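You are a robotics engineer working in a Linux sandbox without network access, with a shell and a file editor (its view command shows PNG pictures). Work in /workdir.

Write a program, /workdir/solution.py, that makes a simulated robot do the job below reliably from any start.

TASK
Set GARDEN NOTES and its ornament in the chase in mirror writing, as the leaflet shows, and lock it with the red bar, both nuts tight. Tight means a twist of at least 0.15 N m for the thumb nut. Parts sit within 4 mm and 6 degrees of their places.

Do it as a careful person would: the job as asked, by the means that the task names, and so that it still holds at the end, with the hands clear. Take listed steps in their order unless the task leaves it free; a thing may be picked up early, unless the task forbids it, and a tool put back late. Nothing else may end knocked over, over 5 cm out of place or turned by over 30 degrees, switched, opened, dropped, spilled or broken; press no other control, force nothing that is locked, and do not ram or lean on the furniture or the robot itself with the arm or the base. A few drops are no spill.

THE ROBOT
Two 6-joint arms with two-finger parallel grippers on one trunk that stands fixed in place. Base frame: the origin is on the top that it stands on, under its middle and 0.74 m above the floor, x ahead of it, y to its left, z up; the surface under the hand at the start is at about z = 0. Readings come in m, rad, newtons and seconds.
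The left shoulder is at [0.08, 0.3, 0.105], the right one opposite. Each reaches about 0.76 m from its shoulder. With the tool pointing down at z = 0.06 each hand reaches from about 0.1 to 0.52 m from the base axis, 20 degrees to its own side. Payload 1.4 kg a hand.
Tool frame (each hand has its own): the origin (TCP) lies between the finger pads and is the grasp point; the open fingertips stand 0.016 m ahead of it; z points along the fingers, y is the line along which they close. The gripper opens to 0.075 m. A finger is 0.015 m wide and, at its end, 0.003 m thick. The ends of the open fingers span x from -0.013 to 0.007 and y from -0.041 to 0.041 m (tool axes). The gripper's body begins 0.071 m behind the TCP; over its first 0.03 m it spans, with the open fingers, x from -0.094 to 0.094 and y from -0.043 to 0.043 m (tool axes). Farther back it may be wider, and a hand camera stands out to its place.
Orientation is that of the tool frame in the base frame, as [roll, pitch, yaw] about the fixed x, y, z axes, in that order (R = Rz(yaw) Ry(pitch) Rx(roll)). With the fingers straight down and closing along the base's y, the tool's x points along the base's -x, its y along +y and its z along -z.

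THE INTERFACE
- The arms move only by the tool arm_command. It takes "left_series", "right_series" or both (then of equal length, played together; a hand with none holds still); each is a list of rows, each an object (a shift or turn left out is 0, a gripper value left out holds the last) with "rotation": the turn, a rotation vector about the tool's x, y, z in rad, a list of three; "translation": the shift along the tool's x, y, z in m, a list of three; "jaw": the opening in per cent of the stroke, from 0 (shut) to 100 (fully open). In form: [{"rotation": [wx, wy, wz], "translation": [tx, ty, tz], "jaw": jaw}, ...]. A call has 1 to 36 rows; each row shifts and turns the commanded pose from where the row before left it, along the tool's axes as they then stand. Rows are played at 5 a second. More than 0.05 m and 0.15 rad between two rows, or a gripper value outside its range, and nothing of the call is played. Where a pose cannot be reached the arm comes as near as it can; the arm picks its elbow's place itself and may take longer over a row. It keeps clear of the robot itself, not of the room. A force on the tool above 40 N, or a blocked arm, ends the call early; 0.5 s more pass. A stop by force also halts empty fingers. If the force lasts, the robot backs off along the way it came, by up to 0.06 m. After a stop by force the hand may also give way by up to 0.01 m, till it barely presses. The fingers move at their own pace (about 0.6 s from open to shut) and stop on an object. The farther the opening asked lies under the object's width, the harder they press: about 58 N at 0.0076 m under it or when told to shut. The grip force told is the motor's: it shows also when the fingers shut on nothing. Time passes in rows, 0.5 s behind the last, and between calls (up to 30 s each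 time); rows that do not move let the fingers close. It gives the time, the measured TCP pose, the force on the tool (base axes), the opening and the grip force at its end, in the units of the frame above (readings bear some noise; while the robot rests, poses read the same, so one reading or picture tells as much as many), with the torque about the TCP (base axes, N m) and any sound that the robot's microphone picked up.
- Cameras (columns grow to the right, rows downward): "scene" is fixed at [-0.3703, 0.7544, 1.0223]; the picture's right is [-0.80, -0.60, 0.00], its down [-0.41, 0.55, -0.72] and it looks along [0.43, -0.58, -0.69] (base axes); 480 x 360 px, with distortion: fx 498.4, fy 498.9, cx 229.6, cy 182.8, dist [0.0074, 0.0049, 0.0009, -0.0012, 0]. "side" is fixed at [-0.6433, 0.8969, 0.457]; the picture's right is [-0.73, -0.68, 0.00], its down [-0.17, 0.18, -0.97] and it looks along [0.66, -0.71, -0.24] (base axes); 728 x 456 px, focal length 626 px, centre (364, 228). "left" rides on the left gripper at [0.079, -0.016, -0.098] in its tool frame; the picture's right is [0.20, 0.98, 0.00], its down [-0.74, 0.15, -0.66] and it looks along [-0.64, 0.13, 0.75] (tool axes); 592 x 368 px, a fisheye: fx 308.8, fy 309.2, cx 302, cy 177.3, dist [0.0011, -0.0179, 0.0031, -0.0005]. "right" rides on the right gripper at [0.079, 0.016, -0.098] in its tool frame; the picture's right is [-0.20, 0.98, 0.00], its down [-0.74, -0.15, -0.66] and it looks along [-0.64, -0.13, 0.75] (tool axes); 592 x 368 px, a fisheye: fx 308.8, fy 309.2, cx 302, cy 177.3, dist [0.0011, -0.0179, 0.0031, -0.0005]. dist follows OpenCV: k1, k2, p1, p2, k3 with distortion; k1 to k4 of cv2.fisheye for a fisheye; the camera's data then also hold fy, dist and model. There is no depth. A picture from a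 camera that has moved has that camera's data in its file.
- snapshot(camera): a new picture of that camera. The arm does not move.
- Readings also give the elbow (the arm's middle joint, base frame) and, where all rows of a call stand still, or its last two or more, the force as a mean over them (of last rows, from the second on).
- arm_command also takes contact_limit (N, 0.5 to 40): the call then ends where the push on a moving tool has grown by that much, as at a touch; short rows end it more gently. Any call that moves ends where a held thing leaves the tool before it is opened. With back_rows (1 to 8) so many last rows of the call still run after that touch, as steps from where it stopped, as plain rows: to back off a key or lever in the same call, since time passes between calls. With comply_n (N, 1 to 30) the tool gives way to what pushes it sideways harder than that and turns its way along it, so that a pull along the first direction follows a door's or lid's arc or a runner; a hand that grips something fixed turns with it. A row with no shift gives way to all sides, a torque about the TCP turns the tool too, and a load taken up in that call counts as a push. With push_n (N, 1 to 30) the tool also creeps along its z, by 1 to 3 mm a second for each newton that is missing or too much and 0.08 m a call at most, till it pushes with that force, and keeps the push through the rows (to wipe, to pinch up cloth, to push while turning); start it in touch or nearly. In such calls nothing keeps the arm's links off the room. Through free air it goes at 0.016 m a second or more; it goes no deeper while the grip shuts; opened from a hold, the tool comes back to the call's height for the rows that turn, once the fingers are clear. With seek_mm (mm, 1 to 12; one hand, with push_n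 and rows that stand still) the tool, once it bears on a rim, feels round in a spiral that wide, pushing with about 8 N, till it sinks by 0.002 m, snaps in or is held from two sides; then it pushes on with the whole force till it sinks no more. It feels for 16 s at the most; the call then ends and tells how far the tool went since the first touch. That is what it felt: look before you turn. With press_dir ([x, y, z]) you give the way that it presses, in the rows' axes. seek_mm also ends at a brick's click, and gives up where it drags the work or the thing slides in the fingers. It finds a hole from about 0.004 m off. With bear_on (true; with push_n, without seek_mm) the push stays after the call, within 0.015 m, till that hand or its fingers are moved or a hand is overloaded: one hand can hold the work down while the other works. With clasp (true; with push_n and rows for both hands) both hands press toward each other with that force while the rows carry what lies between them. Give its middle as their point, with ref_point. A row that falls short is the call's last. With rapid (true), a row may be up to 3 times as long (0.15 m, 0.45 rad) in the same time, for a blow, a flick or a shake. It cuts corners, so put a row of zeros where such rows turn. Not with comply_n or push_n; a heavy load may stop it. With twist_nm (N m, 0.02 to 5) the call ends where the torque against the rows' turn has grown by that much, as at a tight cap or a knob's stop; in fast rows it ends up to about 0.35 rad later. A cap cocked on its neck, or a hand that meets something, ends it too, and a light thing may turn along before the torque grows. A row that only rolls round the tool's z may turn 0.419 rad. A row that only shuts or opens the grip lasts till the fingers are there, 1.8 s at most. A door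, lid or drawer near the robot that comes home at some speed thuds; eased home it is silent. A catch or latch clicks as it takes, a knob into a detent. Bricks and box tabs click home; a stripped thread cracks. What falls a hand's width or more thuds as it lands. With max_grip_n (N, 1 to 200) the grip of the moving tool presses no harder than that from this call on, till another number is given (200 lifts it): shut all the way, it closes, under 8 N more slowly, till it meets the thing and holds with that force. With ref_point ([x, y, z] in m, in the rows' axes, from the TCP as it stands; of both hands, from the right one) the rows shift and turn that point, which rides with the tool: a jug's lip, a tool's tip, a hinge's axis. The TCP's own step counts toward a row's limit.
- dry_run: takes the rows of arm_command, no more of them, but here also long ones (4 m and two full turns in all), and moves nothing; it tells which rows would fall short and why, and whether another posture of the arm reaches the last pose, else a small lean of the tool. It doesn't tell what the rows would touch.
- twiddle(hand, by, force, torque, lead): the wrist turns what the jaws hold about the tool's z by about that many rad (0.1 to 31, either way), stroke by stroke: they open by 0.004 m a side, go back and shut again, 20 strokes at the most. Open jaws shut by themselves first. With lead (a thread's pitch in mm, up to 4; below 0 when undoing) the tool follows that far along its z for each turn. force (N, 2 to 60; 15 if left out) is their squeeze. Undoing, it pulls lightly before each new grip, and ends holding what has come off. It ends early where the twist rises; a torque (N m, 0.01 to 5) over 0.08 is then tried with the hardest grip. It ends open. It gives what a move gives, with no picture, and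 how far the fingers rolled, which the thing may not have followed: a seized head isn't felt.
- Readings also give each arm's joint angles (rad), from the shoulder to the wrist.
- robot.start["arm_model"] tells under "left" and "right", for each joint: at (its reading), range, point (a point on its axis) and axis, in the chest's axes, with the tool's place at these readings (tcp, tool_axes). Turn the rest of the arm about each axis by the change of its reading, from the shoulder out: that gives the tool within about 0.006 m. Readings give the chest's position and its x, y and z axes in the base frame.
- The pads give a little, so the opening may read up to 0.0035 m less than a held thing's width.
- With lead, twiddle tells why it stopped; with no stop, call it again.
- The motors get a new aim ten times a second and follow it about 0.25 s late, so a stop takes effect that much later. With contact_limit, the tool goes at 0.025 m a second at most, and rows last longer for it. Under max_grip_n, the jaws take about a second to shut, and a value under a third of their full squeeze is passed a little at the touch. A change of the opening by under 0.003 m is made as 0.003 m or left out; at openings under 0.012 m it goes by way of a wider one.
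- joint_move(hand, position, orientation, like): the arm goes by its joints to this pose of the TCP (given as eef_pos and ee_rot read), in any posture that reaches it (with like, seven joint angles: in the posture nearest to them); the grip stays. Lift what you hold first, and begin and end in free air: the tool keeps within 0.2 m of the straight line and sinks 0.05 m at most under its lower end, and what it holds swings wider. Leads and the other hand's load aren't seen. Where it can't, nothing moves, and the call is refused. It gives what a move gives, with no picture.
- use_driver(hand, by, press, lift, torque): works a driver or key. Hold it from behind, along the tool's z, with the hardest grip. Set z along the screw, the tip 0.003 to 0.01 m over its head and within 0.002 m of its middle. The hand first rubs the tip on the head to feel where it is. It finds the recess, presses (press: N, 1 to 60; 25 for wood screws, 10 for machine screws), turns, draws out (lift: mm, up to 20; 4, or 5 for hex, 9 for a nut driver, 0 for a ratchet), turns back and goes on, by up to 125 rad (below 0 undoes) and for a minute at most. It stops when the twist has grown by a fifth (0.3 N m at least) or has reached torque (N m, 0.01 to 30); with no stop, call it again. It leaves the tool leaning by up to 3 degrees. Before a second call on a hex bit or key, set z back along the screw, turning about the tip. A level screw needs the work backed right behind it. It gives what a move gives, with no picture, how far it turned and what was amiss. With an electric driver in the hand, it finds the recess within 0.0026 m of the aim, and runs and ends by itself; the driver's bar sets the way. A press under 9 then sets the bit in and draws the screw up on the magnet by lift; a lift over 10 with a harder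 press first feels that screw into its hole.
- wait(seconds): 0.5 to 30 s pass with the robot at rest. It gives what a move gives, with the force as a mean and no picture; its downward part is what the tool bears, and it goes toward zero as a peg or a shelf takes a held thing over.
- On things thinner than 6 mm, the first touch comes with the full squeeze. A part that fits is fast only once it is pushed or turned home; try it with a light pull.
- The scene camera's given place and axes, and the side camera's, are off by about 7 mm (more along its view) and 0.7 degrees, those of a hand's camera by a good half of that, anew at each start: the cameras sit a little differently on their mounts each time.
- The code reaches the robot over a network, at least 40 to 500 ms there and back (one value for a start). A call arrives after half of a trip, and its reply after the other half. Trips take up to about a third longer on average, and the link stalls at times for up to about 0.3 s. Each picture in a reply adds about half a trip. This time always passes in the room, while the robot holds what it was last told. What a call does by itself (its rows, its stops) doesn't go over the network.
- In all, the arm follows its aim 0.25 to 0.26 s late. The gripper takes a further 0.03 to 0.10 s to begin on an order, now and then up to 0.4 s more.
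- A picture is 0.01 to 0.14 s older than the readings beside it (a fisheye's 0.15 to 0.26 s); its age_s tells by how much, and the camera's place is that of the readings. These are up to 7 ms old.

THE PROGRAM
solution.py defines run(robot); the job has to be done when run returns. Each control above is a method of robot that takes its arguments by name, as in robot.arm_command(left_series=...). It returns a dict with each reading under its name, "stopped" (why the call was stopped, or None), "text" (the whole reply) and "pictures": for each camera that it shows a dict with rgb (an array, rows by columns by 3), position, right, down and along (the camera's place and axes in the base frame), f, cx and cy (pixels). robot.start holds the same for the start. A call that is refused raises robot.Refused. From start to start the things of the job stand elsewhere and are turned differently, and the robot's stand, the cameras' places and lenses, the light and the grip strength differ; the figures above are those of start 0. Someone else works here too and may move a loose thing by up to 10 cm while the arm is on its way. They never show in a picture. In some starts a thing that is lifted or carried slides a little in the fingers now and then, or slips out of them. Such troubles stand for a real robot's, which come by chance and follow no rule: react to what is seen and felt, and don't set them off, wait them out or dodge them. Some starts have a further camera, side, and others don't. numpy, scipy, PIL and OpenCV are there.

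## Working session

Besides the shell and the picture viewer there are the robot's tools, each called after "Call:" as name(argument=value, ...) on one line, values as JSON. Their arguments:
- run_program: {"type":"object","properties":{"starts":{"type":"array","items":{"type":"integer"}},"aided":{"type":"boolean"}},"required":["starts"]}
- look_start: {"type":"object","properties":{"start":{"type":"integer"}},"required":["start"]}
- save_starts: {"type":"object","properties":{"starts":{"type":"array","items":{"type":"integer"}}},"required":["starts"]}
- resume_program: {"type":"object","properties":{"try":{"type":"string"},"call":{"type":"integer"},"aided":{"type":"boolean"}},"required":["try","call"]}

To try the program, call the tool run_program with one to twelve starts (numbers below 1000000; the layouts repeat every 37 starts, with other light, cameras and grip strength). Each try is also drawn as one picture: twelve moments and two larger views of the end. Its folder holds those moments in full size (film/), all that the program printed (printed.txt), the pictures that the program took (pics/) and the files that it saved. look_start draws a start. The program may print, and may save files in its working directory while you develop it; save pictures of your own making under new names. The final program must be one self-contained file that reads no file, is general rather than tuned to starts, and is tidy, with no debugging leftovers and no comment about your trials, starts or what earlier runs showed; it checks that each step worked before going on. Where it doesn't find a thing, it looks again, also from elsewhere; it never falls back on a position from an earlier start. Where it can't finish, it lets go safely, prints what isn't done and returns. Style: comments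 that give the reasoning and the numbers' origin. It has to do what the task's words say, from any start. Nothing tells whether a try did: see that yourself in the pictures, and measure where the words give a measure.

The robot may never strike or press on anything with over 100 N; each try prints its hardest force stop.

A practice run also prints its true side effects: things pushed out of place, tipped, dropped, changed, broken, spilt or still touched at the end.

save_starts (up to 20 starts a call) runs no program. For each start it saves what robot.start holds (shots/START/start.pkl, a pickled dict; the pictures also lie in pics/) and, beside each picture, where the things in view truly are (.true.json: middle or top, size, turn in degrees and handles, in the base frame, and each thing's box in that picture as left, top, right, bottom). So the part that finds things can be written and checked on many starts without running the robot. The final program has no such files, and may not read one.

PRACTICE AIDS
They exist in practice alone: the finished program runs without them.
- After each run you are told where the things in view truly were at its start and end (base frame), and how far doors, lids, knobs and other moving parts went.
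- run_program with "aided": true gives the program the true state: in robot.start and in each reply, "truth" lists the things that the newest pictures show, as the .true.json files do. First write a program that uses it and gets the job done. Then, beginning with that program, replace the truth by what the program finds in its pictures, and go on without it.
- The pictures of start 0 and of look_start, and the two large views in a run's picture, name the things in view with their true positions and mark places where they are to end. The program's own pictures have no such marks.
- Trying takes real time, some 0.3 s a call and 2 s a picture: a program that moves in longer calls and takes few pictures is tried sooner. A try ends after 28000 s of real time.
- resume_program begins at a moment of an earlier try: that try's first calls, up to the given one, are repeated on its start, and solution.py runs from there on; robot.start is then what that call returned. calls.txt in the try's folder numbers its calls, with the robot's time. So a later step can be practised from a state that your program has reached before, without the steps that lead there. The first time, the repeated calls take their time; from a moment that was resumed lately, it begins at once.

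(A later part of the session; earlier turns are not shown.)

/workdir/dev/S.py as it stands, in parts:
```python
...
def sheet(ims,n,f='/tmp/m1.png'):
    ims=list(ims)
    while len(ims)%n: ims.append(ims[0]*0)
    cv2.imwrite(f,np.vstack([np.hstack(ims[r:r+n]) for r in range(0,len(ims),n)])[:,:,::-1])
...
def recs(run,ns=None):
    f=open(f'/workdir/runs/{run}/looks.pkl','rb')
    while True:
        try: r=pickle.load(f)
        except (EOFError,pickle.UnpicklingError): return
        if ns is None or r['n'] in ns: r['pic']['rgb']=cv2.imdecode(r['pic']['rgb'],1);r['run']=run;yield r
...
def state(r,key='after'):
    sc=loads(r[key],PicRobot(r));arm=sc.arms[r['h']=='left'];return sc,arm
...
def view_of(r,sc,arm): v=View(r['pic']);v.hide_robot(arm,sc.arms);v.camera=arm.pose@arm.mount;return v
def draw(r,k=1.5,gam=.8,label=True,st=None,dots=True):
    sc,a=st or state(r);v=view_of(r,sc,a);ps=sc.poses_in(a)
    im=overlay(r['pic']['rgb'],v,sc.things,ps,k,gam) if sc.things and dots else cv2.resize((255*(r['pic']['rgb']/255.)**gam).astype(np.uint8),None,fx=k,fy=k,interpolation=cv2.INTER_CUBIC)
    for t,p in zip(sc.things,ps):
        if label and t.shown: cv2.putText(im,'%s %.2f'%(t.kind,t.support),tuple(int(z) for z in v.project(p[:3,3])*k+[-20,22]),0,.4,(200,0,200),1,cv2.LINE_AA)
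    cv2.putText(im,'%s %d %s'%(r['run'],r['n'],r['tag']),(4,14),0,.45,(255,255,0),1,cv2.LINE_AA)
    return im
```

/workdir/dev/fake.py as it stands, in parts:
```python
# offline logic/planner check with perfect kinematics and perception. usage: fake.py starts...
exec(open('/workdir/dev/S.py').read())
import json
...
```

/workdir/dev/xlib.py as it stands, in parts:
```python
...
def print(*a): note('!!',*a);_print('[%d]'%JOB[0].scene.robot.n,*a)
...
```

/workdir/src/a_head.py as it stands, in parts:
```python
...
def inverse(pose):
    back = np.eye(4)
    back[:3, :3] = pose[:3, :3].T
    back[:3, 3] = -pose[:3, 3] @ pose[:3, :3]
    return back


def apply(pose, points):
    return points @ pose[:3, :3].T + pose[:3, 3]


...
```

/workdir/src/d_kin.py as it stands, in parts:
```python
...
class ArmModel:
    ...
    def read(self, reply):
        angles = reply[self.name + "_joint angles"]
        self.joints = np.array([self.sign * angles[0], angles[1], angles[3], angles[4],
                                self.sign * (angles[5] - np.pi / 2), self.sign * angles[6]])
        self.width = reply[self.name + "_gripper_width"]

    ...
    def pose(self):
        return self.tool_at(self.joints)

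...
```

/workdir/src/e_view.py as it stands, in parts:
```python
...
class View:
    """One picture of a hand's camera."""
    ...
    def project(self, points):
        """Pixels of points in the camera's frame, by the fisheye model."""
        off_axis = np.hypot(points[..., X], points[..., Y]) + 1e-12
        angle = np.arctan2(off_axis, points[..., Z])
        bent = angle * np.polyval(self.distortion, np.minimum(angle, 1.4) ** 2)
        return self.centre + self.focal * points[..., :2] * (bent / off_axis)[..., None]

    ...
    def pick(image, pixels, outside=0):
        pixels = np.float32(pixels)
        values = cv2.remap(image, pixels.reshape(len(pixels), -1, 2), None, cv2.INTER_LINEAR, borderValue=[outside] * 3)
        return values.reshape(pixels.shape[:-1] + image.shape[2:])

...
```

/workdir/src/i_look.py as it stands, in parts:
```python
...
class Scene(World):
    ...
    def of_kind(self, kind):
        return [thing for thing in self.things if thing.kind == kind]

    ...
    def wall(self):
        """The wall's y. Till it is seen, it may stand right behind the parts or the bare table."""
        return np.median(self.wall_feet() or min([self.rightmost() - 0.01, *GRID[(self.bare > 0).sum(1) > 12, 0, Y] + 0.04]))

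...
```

Call:
run_program(starts=[183,166,164,170,158,149,151,152,154,155])

```text
start 183: the program ran to its end; ended at 2033 s after 863 calls; force stops 0; side effects: none; picture: runs/024_start183/film.png
truly, at the start (base frame, m): type chase middle [0.265, -0.099, 0.013], turned -2.0 degrees; spacing stick middle [0.305, 0.159, 0.007], turned 16.0 degrees; letter g block middle [0.326, -0.223, 0.012], turned 100.0 degrees; letter a block middle [0.083, 0.042, 0.012], turned 178.0 degrees; letter r block middle [0.338, -0.299, 0.012], turned 127.0 degrees; letter d block middle [0.112, 0.218, 0.012], turned -11.0 degrees; letter e block middle [0.333, 0.043, 0.012], turned -120.0 degrees; letter n block middle [0.189, -0.329, 0.012], turned -49.0 degrees; spacing stick middle [0.366, 0.283, 0.007], turned 3.0 degrees; letter n block middle [0.124, 0.095, 0.012], turned 78.0 degrees; letter o block middle [0.122, -0.377, 0.012], turned 171.0 degrees; letter t block middle [0.356, 0.221, 0.012], turned 98.0 degrees; letter e block middle [0.393, 0.029, 0.012], turned 12.0 degrees; letter s block middle [0.398, -0.142, 0.012], turned -130.0 degrees; leaf block middle [0.022, 0.103, 0.012], turned 142.0 degrees; spacing stick middle [0.276, -0.355, 0.007], turned 95.0 degrees
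truly, at the end (base frame, m): type chase middle [0.265, -0.099, 0.013], turned -2.0 degrees; spacing stick middle [0.266, -0.09, 0.014], turned -2.0 degrees; letter g block middle [0.332, -0.065, 0.019], turned -2.0 degrees; letter a block middle [0.303, -0.064, 0.019], turned -2.0 degrees; letter r block middle [0.276, -0.062, 0.019], turned -2.0 degrees; letter d block middle [0.251, -0.061, 0.019], turned -2.0 degrees; letter e block middle [0.228, -0.06, 0.019], turned -2.0 degrees; letter n block middle [0.202, -0.059, 0.019], turned -2.0 degrees; spacing stick middle [0.264, -0.145, 0.014], turned -2.0 degrees; letter n block middle [0.328, -0.12, 0.019], turned -2.0 degrees; letter o block middle [0.297, -0.118, 0.019], turned -2.0 degrees; letter t block middle [0.271, -0.117, 0.019], turned -2.0 degrees; letter e block middle [0.25, -0.116, 0.019], turned -2.0 degrees; letter s block middle [0.229, -0.116, 0.019], turned -2.0 degrees; leaf block middle [0.201, -0.114, 0.019], turned -2.0 degrees; spacing stick middle [0.267, -0.034, 0.014], turned -2.0 degrees
[58] stick: the stick is not where it was
[402] O: the right hand stays 23 mm short
[430] O: the right hand stays 22 mm short
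[456] O: the right hand stays 8 mm short
[484] O: the right hand stays 21 mm short
[510] O: the right hand stays 8 mm short
[538] O: the right hand stays 21 mm short
[564] O: the right hand stays 7 mm short
[590] O: the right hand stays 7 mm short
[863] The forme is set and locked.

start 166: the program ran to its end; ended at 1714 s after 787 calls; force stops 0; side effects: none; picture: runs/024_start166/film.png
truly, at the start (base frame, m): type chase middle [0.373, -0.046, 0.013], turned 78.0 degrees; spacing stick middle [0.341, 0.245, 0.007], turned 5.0 degrees; letter g block middle [0.418, -0.208, 0.012], turned 77.0 degrees; letter a block middle [0.379, 0.112, 0.012], turned 87.0 degrees; letter r block middle [0.285, -0.247, 0.012], turned 50.0 degrees; letter d block middle [0.122, -0.068, 0.012], turned -147.0 degrees; letter e block middle [0.122, 0.135, 0.012], turned 179.0 degrees; letter n block middle [0.358, -0.311, 0.012], turned 84.0 degrees; spacing stick middle [0.395, 0.332, 0.007], turned -2.0 degrees; letter n block middle [0.158, 0.25, 0.012], turned 68.0 degrees; letter o block middle [0.348, -0.391, 0.012], turned -165.0 degrees; letter t block middle [0.507, 0.258, 0.012], turned -146.0 degrees; letter e block middle [0.103, -0.124, 0.012], turned -85.0 degrees; letter s block middle [0.224, -0.187, 0.012], turned 7.0 degrees; leaf block middle [0.239, 0.171, 0.012], turned -166.0 degrees; spacing stick middle [0.135, -0.265, 0.007], turned -92.0 degrees
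truly, at the end (base frame, m): type chase middle [0.372, -0.047, 0.013], turned 78.0 degrees; spacing stick middle [0.309, -0.033, 0.014], turned -102.0 degrees; letter g block middle [0.35, 0.026, 0.019], turned 78.0 degrees; letter a block middle [0.344, -0.003, 0.019], turned 78.0 degrees; letter r block middle [0.338, -0.03, 0.019], turned 78.0 degrees; letter d block middle [0.332, -0.054, 0.019], turned 78.0 degrees; letter e block middle [0.328, -0.077, 0.019], turned 78.0 degrees; letter n block middle [0.322, -0.102, 0.019], turned 78.0 degrees; spacing stick middle [0.363, -0.045, 0.014], turned -102.0 degrees; letter n block middle [0.403, 0.011, 0.019], turned 78.0 degrees; letter o block middle [0.397, -0.019, 0.019], turned 78.0 degrees; letter t block middle [0.391, -0.044, 0.019], turned 78.0 degrees; letter e block middle [0.387, -0.065, 0.019], turned 78.0 degrees; letter s block middle [0.382, -0.085, 0.019], turned 78.0 degrees; leaf block middle [0.376, -0.112, 0.019], turned 78.0 degrees; spacing stick middle [0.417, -0.056, 0.014], turned -102.0 degrees
[136] D: something is in the way, 12 mm too high
[561] nut: row 1 steps farther than a row can; nothing moved
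[570] nut: something is in the way, 8 mm too high
[577] nut: something is in the way, 7 mm too high
[584] nut: something is in the way, 3 mm too high
[787] The forme is set and locked.

start 164: the program ran to its end; ended at 1862 s after 727 calls; force stops 4, the hardest at 69 N; side effects: none; picture: runs/024_start164/film.png
truly, at the start (base frame, m): type chase middle [0.375, -0.438, 0.013], turned -100.0 degrees; spacing stick middle [0.447, -0.159, 0.007], turned 3.0 degrees; letter g block middle [0.155, -0.266, 0.012], turned -90.0 degrees; letter a block middle [0.485, -0.278, 0.012], turned -168.0 degrees; letter d block middle [0.323, -0.149, 0.012], turned -178.0 degrees; letter e block middle [0.207, -0.21, 0.012], turned 118.0 degrees; letter n block middle [0.256, -0.693, 0.012], turned 158.0 degrees; spacing stick middle [0.193, -0.043, 0.007], turned 159.0 degrees; letter n block middle [0.308, -0.018, 0.012], turned 162.0 degrees; letter o block middle [0.347, -0.607, 0.012], turned -164.0 degrees; letter t block middle [0.405, -0.29, 0.012], turned -156.0 degrees; letter e block middle [0.312, -0.265, 0.012], turned 131.0 degrees; letter s block middle [0.479, -0.618, 0.012], turned -170.0 degrees; leaf block middle [0.215, -0.402, 0.012], turned 19.0 degrees; spacing stick middle [0.435, -0.707, 0.007], turned 20.0 degrees; red clamp bar middle [0.162, -0.603, 0.005], turned -17.0 degrees
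truly, at the end (base frame, m): type chase middle [0.376, -0.436, 0.013], turned -99.0 degrees; spacing stick middle [0.44, -0.447, 0.014], turned 81.0 degrees; letter g block middle [0.403, -0.507, 0.019], turned -99.0 degrees; letter a block middle [0.407, -0.478, 0.019], turned -99.0 degrees; letter r block middle [0.412, -0.451, 0.019], turned -99.0 degrees; letter d block middle [0.416, -0.426, 0.019], turned -99.0 degrees; letter e block middle [0.419, -0.403, 0.019], turned -99.0 degrees; letter n block middle [0.349, -0.496, 0.019], turned 81.0 degrees; spacing stick middle [0.386, -0.437, 0.014], turned 81.0 degrees; letter n block middle [0.423, -0.378, 0.019], turned -99.0 degrees; letter o block middle [0.354, -0.465, 0.019], turned 81.0 degrees; letter t block middle [0.358, -0.44, 0.019], turned -99.0 degrees; letter e block middle [0.361, -0.419, 0.019], turned -99.0 degrees; letter s block middle [0.364, -0.398, 0.019], turned -99.0 degrees; leaf block middle [0.369, -0.37, 0.019], turned -99.0 degrees; spacing stick middle [0.331, -0.429, 0.014], turned -99.0 degrees
[98] stick: the stick is not where it was
[297] G: the right hand stays 6 mm short
[497] stick: stopped in row 21 (right hand): the force on the tool passed its limit at 69 N (the readings are from after the stop); the commanded pose is now the measured one
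[500] stick: stopped in row 2 (right hand): the force on the tool passed its limit at 40 N (the readings are from after the stop); the commanded pose is now the measured one
[503] stick: stopped in row 5 (right hand): the force on the tool passed its limit at 44 N (the readings are from after the stop); the commanded pose is now the measured one
[506] stick: stopped in row 4 (right hand): the force on the tool passed its limit at 46 N (the readings are from after the stop); the commanded pose is now the measured one
[727] The forme is set and locked.

start 170: the program ran to its end; ended at 1690 s after 723 calls; force stops 0; side effects: none; picture: runs/024_start170/film.png
truly, at the start (base frame, m): type chase middle [0.363, -0.242, 0.013], turned -84.0 degrees; spacing stick middle [0.353, 0.057, 0.007], turned 10.0 degrees; letter g block middle [0.218, -0.29, 0.012], turned 168.0 degrees; letter a block middle [0.288, -0.034, 0.012], turned -107.0 degrees; letter r block middle [0.487, -0.464, 0.012], turned -170.0 degrees; letter d block middle [0.437, -0.047, 0.012], turned -118.0 degrees; letter e block middle [0.49, -0.036, 0.012], turned 167.0 degrees; letter n block middle [0.491, -0.395, 0.012], turned -157.0 degrees; spacing stick middle [0.36, 0.11, 0.007], turned 0.0 degrees; letter n block middle [0.266, 0.171, 0.012], turned 172.0 degrees; letter o block middle [0.38, -0.524, 0.012], turned -71.0 degrees; letter t block middle [0.346, -0.026, 0.012], turned -86.0 degrees; letter e block middle [0.219, -0.373, 0.012], turned 24.0 degrees; letter s block middle [0.442, -0.588, 0.012], turned -26.0 degrees; leaf block middle [0.347, -0.098, 0.012], turned -158.0 degrees; spacing stick middle [0.144, -0.469, 0.007], turned -70.0 degrees
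truly, at the end (base frame, m): type chase middle [0.363, -0.242, 0.013], turned -84.0 degrees; spacing stick middle [0.373, -0.242, 0.014], turned -84.0 degrees; letter g block middle [0.407, -0.303, 0.019], turned -84.0 degrees; letter a block middle [0.404, -0.275, 0.019], turned -84.0 degrees; letter r block middle [0.401, -0.247, 0.019], turned -84.0 degrees; letter d block middle [0.398, -0.222, 0.019], turned -84.0 degrees; letter e block middle [0.344, -0.229, 0.019], turned -84.0 degrees; letter n block middle [0.394, -0.174, 0.019], turned -84.0 degrees; spacing stick middle [0.318, -0.247, 0.014], turned -84.0 degrees; letter n block middle [0.352, -0.307, 0.019], turned 96.0 degrees; letter o block middle [0.349, -0.277, 0.019], turned 96.0 degrees; letter t block middle [0.346, -0.251, 0.019], turned -84.0 degrees; letter e block middle [0.396, -0.2, 0.019], turned -84.0 degrees; letter s block middle [0.342, -0.209, 0.019], turned -84.0 degrees; leaf block middle [0.339, -0.181, 0.019], turned -84.0 degrees; spacing stick middle [0.427, -0.236, 0.014], turned -84.0 degrees
[249] S: the S lies the other way round
[395] stick: the stick has slipped
[723] The forme is set and locked.

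start 158: the program ran to its end; ended at 1798 s after 691 calls; force stops 0; side effects: none; picture: runs/024_start158/film.png
truly, at the start (base frame, m): type chase middle [0.356, 0.018, 0.013], turned -87.0 degrees; spacing stick middle [0.296, 0.226, 0.007], turned 109.0 degrees; letter g block middle [0.215, -0.178, 0.012], turned 29.0 degrees; letter a block middle [0.491, 0.072, 0.012], turned -116.0 degrees; letter r block middle [0.177, -0.105, 0.012], turned -16.0 degrees; letter d block middle [0.183, 0.153, 0.012], turned 134.0 degrees; letter e block middle [0.407, 0.165, 0.012], turned 113.0 degrees; letter n block middle [0.469, -0.19, 0.012], turned 65.0 degrees; spacing stick middle [0.196, 0.38, 0.007], turned -37.0 degrees; letter n block middle [0.565, 0.248, 0.012], turned 71.0 degrees; letter o block middle [0.198, -0.405, 0.012], turned -86.0 degrees; letter t block middle [0.179, 0.061, 0.012], turned -68.0 degrees; letter e block middle [0.16, -0.211, 0.012], turned -140.0 degrees; letter s block middle [0.385, -0.122, 0.012], turned -35.0 degrees; leaf block middle [0.155, 0.271, 0.012], turned -58.0 degrees; spacing stick middle [0.255, -0.298, 0.007], turned 179.0 degrees
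truly, at the end (base frame, m): type chase middle [0.355, 0.018, 0.013], turned -87.0 degrees; spacing stick middle [0.42, 0.022, 0.014], turned 93.0 degrees; letter g block middle [0.396, -0.045, 0.019], turned -87.0 degrees; letter a block middle [0.394, -0.016, 0.019], turned -87.0 degrees; letter r block middle [0.393, 0.012, 0.019], turned -87.0 degrees; letter d block middle [0.392, 0.037, 0.019], turned -87.0 degrees; letter e block middle [0.39, 0.06, 0.019], turned -87.0 degrees; letter n block middle [0.389, 0.085, 0.019], turned 93.0 degrees; spacing stick middle [0.31, 0.017, 0.014], turned -87.0 degrees; letter n block middle [0.341, -0.045, 0.019], turned -87.0 degrees; letter o block middle [0.339, -0.015, 0.019], turned 93.0 degrees; letter t block middle [0.338, 0.011, 0.019], turned -87.0 degrees; letter e block middle [0.337, 0.032, 0.019], turned -87.0 degrees; letter s block middle [0.336, 0.053, 0.019], turned -87.0 degrees; leaf block middle [0.334, 0.081, 0.019], turned -87.0 degrees; spacing stick middle [0.365, 0.019, 0.014], turned -87.0 degrees
[296] leaf: the left hand stays 14 mm short
[439] N: something is in the way, 7 mm too high
[691] The forme is set and locked.

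start 149: the program ran to its end; ended at 1535 s after 699 calls; force stops 0; side effects: none; picture: runs/024_start149/film.png
truly, at the start (base frame, m): type chase middle [0.416, -0.032, 0.013], turned -93.0 degrees; spacing stick middle [0.266, 0.218, 0.007], turned 11.0 degrees; letter g block middle [0.108, 0.068, 0.012], turned -13.0 degrees; letter a block middle [0.485, 0.305, 0.012], turned -135.0 degrees; letter r block middle [0.196, -0.22, 0.012], turned 91.0 degrees; letter d block middle [0.125, 0.005, 0.012], turned 126.0 degrees; letter e block middle [0.289, 0.059, 0.012], turned 13.0 degrees; letter n block middle [0.347, -0.193, 0.012], turned 35.0 degrees; spacing stick middle [0.309, 0.332, 0.007], turned 37.0 degrees; letter n block middle [0.466, 0.195, 0.012], turned -150.0 degrees; letter o block middle [0.26, -0.375, 0.012], turned -5.0 degrees; letter t block middle [0.309, 0.135, 0.012], turned -91.0 degrees; letter e block middle [0.408, -0.209, 0.012], turned 95.0 degrees; letter s block middle [0.19, -0.152, 0.012], turned -168.0 degrees; leaf block middle [0.395, 0.116, 0.012], turned -175.0 degrees; spacing stick middle [0.504, -0.362, 0.007], turned 150.0 degrees
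truly, at the end (base frame, m): type chase middle [0.416, -0.031, 0.013], turned -93.0 degrees; spacing stick middle [0.371, -0.028, 0.014], turned -93.0 degrees; letter g block middle [0.45, -0.099, 0.019], turned -93.0 degrees; letter a block middle [0.452, -0.07, 0.019], turned -93.0 degrees; letter r block middle [0.453, -0.043, 0.019], turned -93.0 degrees; letter d block middle [0.454, -0.017, 0.019], turned -93.0 degrees; letter e block middle [0.399, -0.016, 0.019], turned -93.0 degrees; letter n block middle [0.395, -0.094, 0.019], turned 87.0 degrees; spacing stick middle [0.426, -0.031, 0.014], turned -93.0 degrees; letter n block middle [0.457, 0.032, 0.019], turned 87.0 degrees; letter o block middle [0.397, -0.064, 0.019], turned 87.0 degrees; letter t block middle [0.398, -0.037, 0.019], turned -93.0 degrees; letter e block middle [0.456, 0.006, 0.019], turned -93.0 degrees; letter s block middle [0.4, 0.005, 0.019], turned -93.0 degrees; leaf block middle [0.402, 0.033, 0.019], turned -93.0 degrees; spacing stick middle [0.481, -0.035, 0.014], turned -93.0 degrees
[88] N: the N lies 3 mm off its place
[449] stick: the stick lies 3 mm off its place
[472] stick: the stick lies 3 mm off its place
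[495] stick: the stick lies 3 mm off its place
[699] The forme is set and locked.

start 151: the program ran to its end; ended at 1805 s after 717 calls; force stops 0; side effects: none; picture: runs/024_start151/film.png
truly, at the start (base frame, m): type chase middle [0.325, -0.03, 0.013], turned -90.0 degrees; spacing stick middle [0.213, 0.203, 0.007], turned -81.0 degrees; letter g block middle [0.172, -0.346, 0.012], turned -26.0 degrees; letter a block middle [0.347, 0.234, 0.012], turned -106.0 degrees; letter r block middle [0.444, -0.114, 0.012], turned -12.0 degrees; letter d block middle [0.141, 0.15, 0.012], turned -100.0 degrees; letter e block middle [0.363, 0.123, 0.012], turned 174.0 degrees; letter n block middle [0.383, -0.262, 0.012], turned 13.0 degrees; spacing stick middle [0.34, 0.305, 0.007], turned 6.0 degrees; letter n block middle [0.414, 0.38, 0.012], turned 167.0 degrees; letter o block middle [0.226, -0.216, 0.012], turned 99.0 degrees; letter t block middle [0.148, 0.312, 0.012], turned -137.0 degrees; letter e block middle [0.151, -0.196, 0.012], turned -65.0 degrees; letter s block middle [0.128, 0.006, 0.012], turned -134.0 degrees; leaf block middle [0.416, 0.218, 0.012], turned -125.0 degrees; spacing stick middle [0.337, -0.323, 0.007], turned -9.0 degrees
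truly, at the end (base frame, m): type chase middle [0.325, -0.03, 0.013], turned -90.0 degrees; spacing stick middle [0.334, -0.029, 0.014], turned -90.0 degrees; letter g block middle [0.362, -0.095, 0.019], turned -90.0 degrees; letter a block middle [0.362, -0.066, 0.019], turned -90.0 degrees; letter r block middle [0.362, -0.039, 0.019], turned -90.0 degrees; letter d block middle [0.362, -0.014, 0.019], turned -90.0 degrees; letter e block middle [0.307, -0.015, 0.019], turned -90.0 degrees; letter n block middle [0.362, 0.035, 0.019], turned 90.0 degrees; spacing stick middle [0.279, -0.029, 0.014], turned -90.0 degrees; letter n block middle [0.307, -0.094, 0.019], turned 90.0 degrees; letter o block middle [0.307, -0.062, 0.019], turned 90.0 degrees; letter t block middle [0.307, -0.036, 0.019], turned -90.0 degrees; letter e block middle [0.362, 0.009, 0.019], turned -90.0 degrees; letter s block middle [0.307, 0.006, 0.019], turned -90.0 degrees; leaf block middle [0.307, 0.034, 0.019], turned -90.0 degrees; spacing stick middle [0.389, -0.03, 0.014], turned 90.0 degrees
[717] The forme is set and locked.

start 152: the program ran to its end; ended at 1553 s after 665 calls; force stops 0; side effects: none; picture: runs/024_start152/film.png
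truly, at the start (base frame, m): type chase middle [0.344, 0.088, 0.013], turned 177.0 degrees; spacing stick middle [0.356, 0.26, 0.007], turned -9.0 degrees; letter g block middle [0.396, -0.379, 0.012], turned 41.0 degrees; letter a block middle [0.482, 0.358, 0.012], turned 12.0 degrees; letter r block middle [0.418, -0.258, 0.012], turned 16.0 degrees; letter d block middle [0.503, 0.224, 0.012], turned -47.0 degrees; letter e block middle [0.223, -0.22, 0.012], turned 129.0 degrees; letter n block middle [0.429, -0.082, 0.012], turned 165.0 degrees; spacing stick middle [0.36, 0.31, 0.007], turned 0.0 degrees; letter n block middle [0.187, 0.258, 0.012], turned -9.0 degrees; letter o block middle [0.499, -0.122, 0.012], turned 175.0 degrees; letter t block middle [0.483, 0.125, 0.012], turned -40.0 degrees; letter e block middle [0.371, -0.057, 0.012], turned -178.0 degrees; letter s block middle [0.088, -0.157, 0.012], turned -4.0 degrees; leaf block middle [0.129, 0.095, 0.012], turned -135.0 degrees; spacing stick middle [0.437, -0.318, 0.007], turned 4.0 degrees
truly, at the end (base frame, m): type chase middle [0.345, 0.088, 0.013], turned 177.0 degrees; spacing stick middle [0.342, 0.024, 0.014], turned -3.0 degrees; letter g block middle [0.277, 0.054, 0.019], turned 177.0 degrees; letter a block middle [0.306, 0.053, 0.019], turned 177.0 degrees; letter r block middle [0.333, 0.052, 0.019], turned 177.0 degrees; letter d block middle [0.359, 0.05, 0.019], turned 177.0 degrees; letter e block middle [0.36, 0.105, 0.019], turned 177.0 degrees; letter n block middle [0.408, 0.048, 0.019], turned 177.0 degrees; spacing stick middle [0.344, 0.079, 0.014], turned -3.0 degrees; letter n block middle [0.283, 0.109, 0.019], turned -3.0 degrees; letter o block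 middle [0.313, 0.108, 0.019], turned 177.0 degrees; letter t block middle [0.339, 0.106, 0.019], turned 177.0 degrees; letter e block middle [0.382, 0.049, 0.019], turned 177.0 degrees; letter s block middle [0.381, 0.104, 0.019], turned 177.0 degrees; leaf block middle [0.409, 0.103, 0.019], turned 177.0 degrees; spacing stick middle [0.347, 0.133, 0.014], turned -3.0 degrees
[665] The forme is set and locked.

start 154: the program ran to its end; ended at 1564 s after 682 calls; force stops 0; side effects: none; picture: runs/024_start154/film.png
truly, at the start (base frame, m): type chase middle [0.375, -0.03, 0.013], turned -90.0 degrees; spacing stick middle [0.365, 0.265, 0.007], turned -3.0 degrees; letter g block middle [0.096, -0.148, 0.012], turned -99.0 degrees; letter a block middle [0.222, 0.196, 0.012], turned -61.0 degrees; letter r block middle [0.389, -0.151, 0.012], turned 177.0 degrees; letter d block middle [0.172, 0.099, 0.012], turned -106.0 degrees; letter e block middle [0.184, -0.152, 0.012], turned -77.0 degrees; letter n block middle [0.455, -0.203, 0.012], turned 42.0 degrees; spacing stick middle [0.36, 0.31, 0.007], turned 0.0 degrees; letter n block middle [0.288, 0.116, 0.012], turned -150.0 degrees; letter o block middle [0.547, -0.311, 0.012], turned 54.0 degrees; letter t block middle [0.419, 0.155, 0.012], turned 91.0 degrees; letter e block middle [0.326, -0.162, 0.012], turned -124.0 degrees; letter s block middle [0.467, -0.304, 0.012], turned -142.0 degrees; leaf block middle [0.344, 0.357, 0.012], turned -167.0 degrees; spacing stick middle [0.33, -0.262, 0.007], turned 41.0 degrees
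truly, at the end (base frame, m): type chase middle [0.375, -0.03, 0.013], turned -90.0 degrees; spacing stick middle [0.384, -0.029, 0.014], turned -90.0 degrees; letter g block middle [0.411, -0.095, 0.019], turned -90.0 degrees; letter a block middle [0.412, -0.066, 0.019], turned -90.0 degrees; letter r block middle [0.412, -0.039, 0.019], turned -90.0 degrees; letter d block middle [0.412, -0.014, 0.019], turned -90.0 degrees; letter e block middle [0.357, -0.015, 0.019], turned -90.0 degrees; letter n block middle [0.356, -0.093, 0.019], turned 90.0 degrees; spacing stick middle [0.329, -0.029, 0.014], turned -90.0 degrees; letter n block middle [0.412, 0.035, 0.019], turned 90.0 degrees; letter o block middle [0.357, -0.062, 0.019], turned -90.0 degrees; letter t block middle [0.357, -0.036, 0.019], turned -90.0 degrees; letter e block middle [0.412, 0.009, 0.019], turned -90.0 degrees; letter s block middle [0.357, 0.006, 0.019], turned -90.0 degrees; leaf block middle [0.357, 0.034, 0.019], turned -90.0 degrees; spacing stick middle [0.439, -0.03, 0.014], turned 90.0 degrees
[41] stick: the stick is not where it was
[197] G: the G is not seen in its place
[311] S: the S lies the other way round
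[332] S: the S lies the other way round
[611] nut: row 1 steps farther than a row can; nothing moved
[682] The forme is set and locked.

start 155: the program ran to its end; ended at 1532 s after 659 calls; force stops 0; side effects: none; picture: runs/024_start155/film.png
truly, at the start (base frame, m): type chase middle [0.375, -0.03, 0.013], turned -90.0 degrees; spacing stick middle [0.414, 0.181, 0.007], turned 86.0 degrees; letter g block middle [0.471, -0.194, 0.012], turned 116.0 degrees; letter a block middle [0.188, 0.301, 0.012], turned 157.0 degrees; letter r block middle [0.277, -0.192, 0.012], turned -163.0 degrees; letter d block middle [0.239, 0.169, 0.012], turned 107.0 degrees; letter e block middle [0.318, 0.098, 0.012], turned -65.0 degrees; letter n block middle [0.354, -0.19, 0.012], turned 126.0 degrees; spacing stick middle [0.338, 0.342, 0.007], turned -164.0 degrees; letter n block middle [0.273, 0.237, 0.012], turned 107.0 degrees; letter o block middle [0.348, -0.253, 0.012], turned 3.0 degrees; letter t block middle [0.49, -0.04, 0.012], turned -175.0 degrees; letter e block middle [0.357, -0.338, 0.012], turned -139.0 degrees; letter s block middle [0.242, -0.012, 0.012], turned -40.0 degrees; leaf block middle [0.186, -0.109, 0.012], turned -40.0 degrees; spacing stick middle [0.429, -0.346, 0.007], turned 91.0 degrees
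truly, at the end (base frame, m): type chase middle [0.375, -0.03, 0.013], turned -90.0 degrees; spacing stick middle [0.385, -0.029, 0.014], turned 90.0 degrees; letter g block middle [0.412, -0.096, 0.019], turned -90.0 degrees; letter a block middle [0.412, -0.067, 0.019], turned -90.0 degrees; letter r block middle [0.412, -0.039, 0.019], turned -90.0 degrees; letter d block middle [0.412, -0.014, 0.019], turned -90.0 degrees; letter e block middle [0.412, 0.009, 0.019], turned -90.0 degrees; letter n block middle [0.357, -0.095, 0.019], turned -90.0 degrees; spacing stick middle [0.33, -0.029, 0.014], turned 90.0 degrees; letter n block middle [0.412, 0.035, 0.019], turned 90.0 degrees; letter o block middle [0.357, -0.063, 0.019], turned 90.0 degrees; letter t block middle [0.357, -0.037, 0.019], turned -90.0 degrees; letter e block middle [0.357, -0.015, 0.019], turned -90.0 degrees; letter s block middle [0.357, 0.005, 0.019], turned -90.0 degrees; leaf block middle [0.357, 0.034, 0.019], turned -90.0 degrees; spacing stick middle [0.44, -0.031, 0.014], turned -90.0 degrees
[659] The forme is set and locked.
```

```bash
cd /workdir; cat /tmp/fake1.txt /tmp/fake2.txt | grep -v "^The forme" | cut -c1-150; grep -H "END t" runs/024*/log.txt | cut -c10-; cat > dev/ends.py <<'EOF'
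# ends.py prefix: top view of the chase from each run's last look
exec(open('/workdir/dev/S.py').read())
ims=[]
for d in sorted(glob.glob(f'/workdir/runs/{sys.argv[1]}*')):
    best=None;rs=list(recs(os.path.basename(d)));r=rs[-1];sc,a=state(r);v=view_of(r,sc,a);ch=sc.of_kind('chase')[0]
    g=np.linspace(-.105,.105,330);P=apply(inverse(v.camera)@ch.pose,np.stack([*np.meshgrid(g,-g),np.full((330,330),.024)],-1))
    im=np.ascontiguousarray(View.pick(r['pic']['rgb'],v.project(P)));cv2.putText(im,d[-8:],(4,14),0,.5,(255,255,0),1,cv2.LINE_AA);ims.append(im)
sheet(ims,5)
EOF
python3 - <<'EOF'
from PIL import Image
import glob
fs=sorted(glob.glob('/workdir/runs/024*/film.png'));im=Image.new('RGB',(1600,640))
for i,f in enumerate(fs):
    p=sorted(glob.glob(f[:-4]+'/*.png'))[-1];a=Image.open(p);im.paste(a.crop((170,60,490,380)),(i%5*320,i//5*320))
im.save('/tmp/m2.png')
EOF
python3 dev/ends.py 024
```

```text
1 t1386 looks91 cpu27 lim0.00 wall9@O:r2/-16=3 | survey18 (240) (240) regrasps 2
3 t1396 looks90 cpu22 lim-0.00 wall4@E:r2/0=2 | survey10 (230) (230) regrasps 4
5 t1335 looks87 cpu16 lim-0.00 wall45@stick:r2/-8=1 | survey14 (230) (220) regrasps 1
S: the jaws missed the S
S: the jaws missed the S
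S: the jaws missed the S
S: the jaws missed the S
S: the jaws missed the S
S: the jaws missed the S
S: the jaws missed the S
S: the jaws missed the S
S: the jaws missed the S
S: the jaws missed the S
Stopped: the S could not be set.
Not done: S, E, T, O, N, stick, bar, nut, nut
7 t766 looks55 cpu18 lim0.00 wall27@stick:r2/-16=2 | survey10 S:r0/0=6> S:l3/0=6> S:r1/0=7> S:l1/0=7> regrasps 6
N: the jaws missed the N
N: the jaws missed the N
N: the jaws missed the N
N: the jaws missed the N
N: the jaws missed the N
N: the jaws missed the N
N: the jaws missed the N
9 t1486 looks99 cpu38 lim0.00 wall12@stick:r2/8=3 | survey21 N:l3/0=6> N:l1/0=7> N:l2/-16=8> N:l0/-24=9 N:l3/-8=10> (240) (240) regrasps 4
G: the jaws missed the G
11 t1402 looks90 cpu24 lim-0.00 wall8@N:r2/-8=3 | survey13 E:l3/-24=6> (230) (240) regrasps 3
13 t1354 looks86 cpu26 lim-0.00 wall11@R:r2/-32=3 | survey14 (240) (220) regrasps 1
15 t1299 looks85 cpu59 lim0.00 wall126@stick:r2/-8=1 | survey10 stick:l0/0=6> (230) (240) regrasps 2
17 t1380 looks90 cpu81 lim-0.00 wall12@stick:r2/-24=3 | survey14 A:l2/-16=6> stick:l2/8=6> (240) (240) regrasps 3
stick: the jaws missed the stick
stick: the jaws missed the stick
stick: the jaws missed the stick
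stick: the jaws missed the stick
stick: the jaws missed the stick
stick: the jaws missed the stick
stick: the jaws missed the stick
stick: the jaws missed the stick
stick: the jaws missed the stick
stick: the jaws missed the stick
stick: the jaws missed the stick
Stopped: the stick could not be set.
Not done: stick, bar, nut, nut
19 t907 looks70 cpu47 lim-0.00 wall65@S:r0/16=1 | survey9 stick:l2/0=6> stick:l0/-32=7 stick:l2/-16=8> stick:l0/-24=10 stick:l2/-8=11> stick:l2/-24=13
21 t1367 looks89 cpu43 lim-0.00 wall12@O:r2/-24=2 | survey14 (230) (230) regrasps 2
23 t1418 looks92 cpu40 lim-0.00 wall15@R:r2/-24=5> | survey15 bar:l2/0=6> (240) (230) regrasps 3
25 t1362 looks88 cpu26 lim-0.00 wall63@stick:r2/0=1 | survey9 stick:l0/0=6> (230) (240) regrasps 4
27 t1355 looks92 cpu30 lim-0.00 wall32@stick:r2/0=2 | survey19 O:r1/32=7> (240) (240) regrasps 2
29 t1525 looks104 cpu81 lim-0.00 wall38@stick:r2/-32=4 | survey27 (240) (240) regrasps 4
N: the jaws missed the N
31 t1480 looks103 cpu38 lim-0.00 wall7@stick:r2/8=4 | survey29 leaf:l3/-32=8> (240) (240) regrasps 2
33 t1520 looks98 cpu32 lim-0.00 wall10@stick:r2/-8=2 | survey16 nut:l0/-16=10 (110) (230) regrasps 4
35 t1339 looks83 cpu26 lim-0.00 wall25@O:r0/16=8 | survey12 O:r0/16=8 (250) (240) regrasps 1
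2 t1445 looks99 cpu22 lim-0.00 wall22@R:r0/-8=4> | survey24 A:r2/-32=6 (240) (240) regrasps 3
R: the jaws missed the R
R: the jaws missed the R
R: the jaws missed the R
R: the jaws missed the R
leaf: the jaws missed the leaf
leaf: the jaws missed the leaf
leaf: the jaws missed the leaf
leaf: the jaws missed the leaf
leaf: the jaws missed the leaf
leaf: the jaws missed the leaf
leaf: the jaws missed the leaf
leaf: the jaws missed the leaf
leaf: the jaws missed the leaf
leaf: the jaws missed the leaf
Stopped: the leaf could not be set.
Not done: leaf, S, E, T, O, N, stick, bar, nut, nut
4 t842 looks59 cpu15 lim-0.00 wall19@G:r0/16=1 | survey11 R:r1/0=6> R:r0/-8=7> R:r3/-8=8> leaf:l1/0=6> leaf:r1/16=7> leaf:l2/-8=8 leaf:r3/-16=8> leaf:
leaf: the jaws missed the leaf
leaf: the jaws missed the leaf
leaf: the jaws missed the leaf
leaf: the jaws missed the leaf
leaf: the jaws missed the leaf
leaf: the jaws missed the leaf
leaf: the jaws missed the leaf
leaf: the jaws missed the leaf
leaf: the jaws missed the leaf
leaf: the jaws missed the leaf
Stopped: the leaf could not be set.
Not done: leaf, S, E, T, O, N, stick, bar, nut, nut
6 t602 looks47 cpu13 lim-0.00 wall27@E:r2/-16=1 | survey8 leaf:l3/-16=6> leaf:l2/-8=8> leaf:l1/8=9> leaf:l3/-8=10> leaf:l2/-24=12> leaf:l1/24=13> leaf
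8 t1350 looks86 cpu17 lim-0.00 wall25@G:r0/8=1 | survey11 (230) (240) regrasps 2
10 t1445 looks92 cpu19 lim0.00 wall15@O:r2/36=8> | survey10 O:r2/36=8> N:l3/-24=7> (240) (230) regrasps 6
12 t1451 looks94 cpu24 lim-0.00 wall11@R:r2/-8=5> | survey12 (220) (230) regrasps 5
E: the jaws missed the E
E: the jaws missed the E
E: the jaws missed the E
E: the jaws missed the E
14 t1549 looks106 cpu32 lim-0.00 wall9@R:r2/-16=2 | survey26 E:r1/0=6> O:r3/-16=6> (240) (230) regrasps 4
16 t1410 looks102 cpu42 lim-0.00 wall51@N:r0/-8=1 | survey28 stick:r2/8L=10> (230) (240) regrasps 1
18 t1489 looks98 cpu80 lim-0.00 wall16@E:r2/0=4> | survey18 O:r3/32=7> stick:r0/32s=10> (220) nut:r0/-16=9 (140) regrasps 3
20 t1357 looks87 cpu64 lim0.00 wall124@S:r2/8=1 | survey9 stick:l0/0=6> (230) nut:l0/0=6> (240) regrasps 3
22 t1363 looks93 cpu38 lim-0.00 wall8@ | survey19 S:r1/32=8> (240) (240) regrasps 2
E: the jaws missed the E
E: the jaws missed the E
E: the jaws missed the E
E: the jaws missed the E
E: the jaws missed the E
E: the jaws missed the E
E: the jaws missed the E
E: the jaws missed the E
E: the jaws missed the E
E: the jaws missed the E
Stopped: the E could not be set.
Not done: E, T, O, N, stick, bar, nut, nut
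24 t779 looks58 cpu32 lim-0.00 wall48@S:r0/0=4> | survey9 D:r0/-24=6> E:l0/0=7> E:l3/-16=7> E:l2/0=9> E:l0/-16=10 E:l3/-8=11> E:l0/8=13> E:l2/-16=13> 
26 t1427 looks91 cpu39 lim-0.00 wall14@O:r2/-16=6 | survey12 stick:l2/0=6> leaf:l2/-24=6> O:r2/-16=6 stick:l0/-32=6 (240) (240) regrasps 4
28 t1365 looks88 cpu27 lim-0.00 wall15@O:r2/0=0 | survey15 (240) (240) regrasps 2
30 t1455 looks99 cpu33 lim0.00 wall28@O:r1/16=5> | survey15 stick:l0/0=6> stick:l2/0=6> (240) (230) regrasps 6
32 t1441 looks93 cpu35 lim0.00 wall26@E:r1/8=5> | survey11 N:r0/24=6> (230) (220) regrasps 5
34 t1320 looks85 cpu26 lim-0.00 wall50@S:r0/-16=2 | survey11 stick:l2/0=6> (240) (240) regrasps 2
stick: the jaws missed the stick
stick: the jaws missed the stick
stick: the jaws missed the stick
stick: the jaws missed the stick
stick: the jaws missed the stick
stick: the jaws missed the stick
stick: the jaws missed the stick
stick: the jaws missed the stick
stick: the jaws missed the stick
stick: the jaws missed the stick
stick: the jaws missed the stick
stick: the jaws missed the stick
Stopped: the stick could not be set.
Not done: stick, bar, nut, nut
36 t1137 looks89 cpu47 lim-0.00 wall49@ | survey19 stick:r2/8=6 stick:r0/0=8> stick:r2/-16=9 stick:r0/-8=10> stick:r0/8=12> stick:r2/-24=14 stick:r2/0
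start149/log.txt:END t 1535 real 3862
start151/log.txt:END t 1805 real 3990
start152/log.txt:END t 1553 real 3680
start154/log.txt:END t 1564 real 3627
start155/log.txt:END t 1532 real 3640
start158/log.txt:END t 1798 real 3938
start164/log.txt:END t 1862 real 4190
start166/log.txt:END t 1714 real 4125
start170/log.txt:END t 1690 real 4129
start183/log.txt:END t 2033 real 4156
```

View /tmp/m1.png

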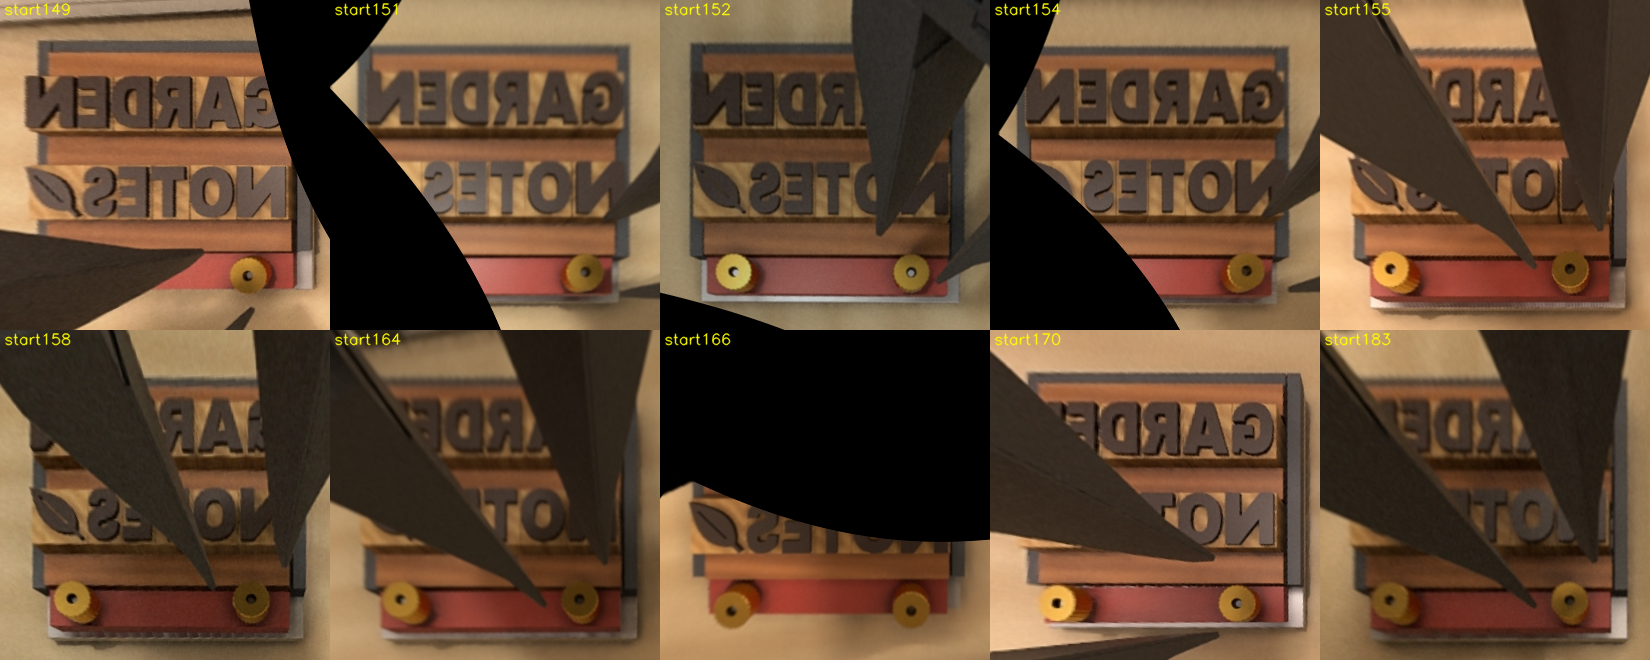

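```bash
cd /workdir; awk '$1>=488 && $1<=516 || /^(TAKE|!!|=====)/ && p {print} $1==488{p=1} $1==517{p=0}' runs/024_start164/log.txt | cut -c1-175; grep -A22 "^497 " runs/024_start164/texts.txt | grep -E "right|stop" | cut -c1-200
```

```text
488 1204 r take.take.shake   lag [ 0 -1 11 -4 -4  0] F [-3  4 -1] M-0.01 w32.9 
489 LOOK r take.take.confirm 19 chase:51/0.91   
490 1207 r take.take.shake   lag [-1 -4  1  2 -3  1] F [ 1 -1 -1] M-0.03 w32.9 
491 LOOK r take.take.confirm 19 chase:49/0.91   
492 1210 r take.take.lower   lag [-4  5  5 -5 -6 -1] F [-1  0  1] M0.00 w32.9 
493 1213 r take.settle.shake   lag [-2 -8 11 -5 -4  1] F [0 1 0] M-0.02 w32.9 
494 1214 r fetch.take.take   lag [-2 -8 16 -5 -1  1] F [0 2 1] M-0.03 w20.5 
495 1216 r take.take.rise   lag [-4 -4 16 -1 -3 -1] F [-2  2 -2] M-0.04 w20.0 
496 1222 r put_down.carry.travel   lag [  230  -492   614   -66   582 -1712] F [-21  10  20] M0.05 w20.0 STOP stopped in row 21 (right hand): the force on the tool passed its 
497 1223 r carry.travel.reset_aim joint_move  lag [ -2 -69  94 -69  -2   0] F [  7 -13   4] M0.00 w20.0 
!! stick: stopped in row 21 (right hand): the force on the tool passed its limit at 69 N (the readings are from after the stop); the commanded pose is now the measured one
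498 1225 r free_hand.rise   lag [  0  10 -10  27  -3  -1] F [-2  2  0] M0.02 w20.0 
499 1227 r put_down.carry.travel   lag [ -31 -495  654 -157  358 1562] F [ 2 -3  5] M-0.06 w20.0 STOP stopped in row 2 (right hand): the force on the tool passed its limit at 
500 1228 r carry.travel.reset_aim joint_move  lag [ 0  2 12  3  5  0] F [-2  1  2] M0.02 w20.0 
!! stick: stopped in row 2 (right hand): the force on the tool passed its limit at 40 N (the readings are from after the stop); the commanded pose is now the measured one
501 1230 r free_hand.rise   lag [  4  22  -1 142  27  21] F [-2  3  6] M-0.06 w20.0 
502 1233 r put_down.carry.travel   lag [  -6 -509  647 -143  455 1466] F [-2 -3 12] M-0.06 w20.0 STOP stopped in row 5 (right hand): the force on the tool passed its limit at 
503 1234 r carry.travel.reset_aim joint_move  lag [  1  -7   7 -11   7   0] F [ 2 -4  0] M0.01 w20.0 
!! stick: stopped in row 5 (right hand): the force on the tool passed its limit at 44 N (the readings are from after the stop); the commanded pose is now the measured one
504 1236 r free_hand.rise   lag [  6   9  16 149  24  14] F [ 2 -8  8] M0.02 w20.0 
505 1238 r put_down.carry.travel   lag [  34 -642  793 -143  684 1459] F [ 2 -8 10] M0.04 w20.3 STOP stopped in row 4 (right hand): the force on the tool passed its limit at 4
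506 1239 r carry.travel.reset_aim joint_move  lag [ 7 18 13 14 40 25] F [-5 -1 11] M-0.08 w20.0 
!! stick: stopped in row 4 (right hand): the force on the tool passed its limit at 46 N (the readings are from after the stop); the commanded pose is now the measured one
507 1241 r free_hand.rise   lag [  9  -8  46 102  24  12] F [  1 -10   8] M-0.11 w20.0 
508 1247 r put_down.carry.travel   lag [ -3 -12  12   2   5  11] F [ 3 -3  0] M0.02 w20.0 
509 LOOK r put_down.carry.follow 19 chase:83/0.82 stick*:57/0.60 held[-0.5 -0.6  1.2  0.3 -0.2 -0.4]  
510 1251 r free_hand.put_down.lower   lag [  3   2   3 -11  -6  12] F [0 1 2] M0.04 w20.0 
511 1252 r free_hand.put_down.release   lag [ 1  0  6 -8 -3 10] F [-3  3  0] M0.02 w32.9 
512 1254 r put_down.release.rise   lag [-1 -6 -6 11 -1  0] F [ 0  0 -1] M0.01 w32.9 
513 LOOK r free_hand.put_down.release 19 chase:84/0.86   
TAKE stick right 2 8  cost 4.9 [ 400.  -619.4] 
514 1256 r take.take.travel   lag [  0  -4  -3   6   8 -11] F [ 0  1 -1] M-0.02 w32.9 
515 1259 r take.take.shake   lag [ 2  3 -9  3  2 -2] F [ 0  0 -1] M-0.01 w32.9 
516 LOOK r take.take.confirm 19 chase:81/0.93   
```

```bash
cd /workdir; grep -B3 -A0 "^486 " runs/024_start164/log.txt | cut -c1-150; grep "^TAKE stick" runs/024_start164/log.txt; grep -E "^[0-9]+ time|right_joint|right_eef|right_contact|sound|reach" runs/024_start164/texts.txt | sed -n '/^496/,/^509/p' | cut -c1-150; cat > /tmp/a.py <<'EOF'
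exec(open('/workdir/dev/S.py').read())
rs=list(recs('024_start164',[491,509]));ims=[draw(r,1.3) for r in rs];sheet(ims,2)
sc,a=state(rs[0]);print(a.joints*100,a.pose[:3,3]*1e3,sc.wall())
EOF
python3 /tmp/a.py; ls runs/024_start164/film
```

```text
483 1193 r set_block  H[ 0.6  0.2  0.7 -0.  -0.7 -0.1] lag [ -4   2   3   0 -11  -3] F [0 0 2] M-0.01 w32.9 
484 1194 r set_block.release  T[-2.3 -0.3 30.9] lag [-2  2  0  2 -9 -3] F [ 1 -1  0] M0.01 w45.9 
485 1196 r set_block.release.rise  T[-2.3  0.1 64.5] lag [-3 -1 -6 13 -2  1] F [ 0  0 -2] M0.00 w45.9 
486 LOOK r set_block.release 19 chase:88/0.90   
TAKE stick right 2 0  cost 0.9 [185.5 -38.3] 
TAKE stick right 2 0  cost 0.9 [ 441.3 -153.1] 
TAKE stick right 2 8  cost 3.4 [171.4  44. ] 
TAKE stick right 0 8 L cost 11.0 [ 436.7 -705. ] spot[ 400. -640.]
TAKE stick right 2 8  cost 4.9 [ 400.  -619.4] 
496 time: 1221.7
right_eef_pos: [0.4326, -0.6465, -0.0079]
right_contact_force: [-21.4, 10.5, 20.4]
right_joint angles: [-0.883, 1.332, 0.0, 0.265, 1.435, 1.164, 0.044]
499 time: 1226.6
right_eef_pos: [0.4298, -0.6291, 0.0173]
right_contact_force: [2.0, -3.2, 5.0]
right_joint angles: [-0.883, 1.171, 0.0, 0.506, 1.375, 1.108, 0.063]
502 time: 1232.8
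right_eef_pos: [0.4353, -0.6277, 0.0182]
right_contact_force: [-2.4, -3.2, 11.9]
right_joint angles: [-0.908, 1.185, 0.0, 0.513, 1.361, 1.011, 0.159]
505 time: 1238.2
right_eef_pos: [0.4517, -0.6348, 0.0136]
right_contact_force: [1.9, -8.5, 9.8]
right_joint angles: [-0.948, 1.318, 0.0, 0.367, 1.361, 0.782, 0.166]
645 time: 1611.9
right_eef_pos: [0.3205, -0.3717, 0.043]
right_contact_force: [2.2, 0.0, 2.0]
right_joint angles: [-0.084, -0.021, 0.0, 2.187, 0.932, 1.606, -1.665]
647 time: 1614.7
right_eef_pos: [0.3205, -0.3724, 0.0428]
right_contact_force: [0.7, 0.9, 0.6]
right_joint angles: [-0.086, -0.005, 0.0, 2.171, 0.934, 1.607, -1.581]
719 time: 1849.4
right_eef_pos: [0.2968, -0.4888, 0.0418]
right_contact_force: [2.5, -0.3, 2.7]
right_joint angles: [-0.527, 0.19, 0.0, 1.955, 0.951, 1.599, -1.115]
721 time: 1852.0
right_eef_pos: [0.2968, -0.4887, 0.0417]
right_contact_force: [2.3, -1.6, 3.1]
right_joint angles: [-0.527, 0.192, 0.0, 1.953, 0.948, 1.602, -1.077]
[-93.2  79.9 104.   97.9  -3.  176.5] [ 431.3 -701.6   49.8] -0.8374494147014304
00_0s.png
01_53s.png
02_90s.png
03_167s.png
04_295s.png
05_462s.png
06_646s.png
07_889s.png
08_1097s.png
09_1350s.png
10_1579s.png
11_1862s.png
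```

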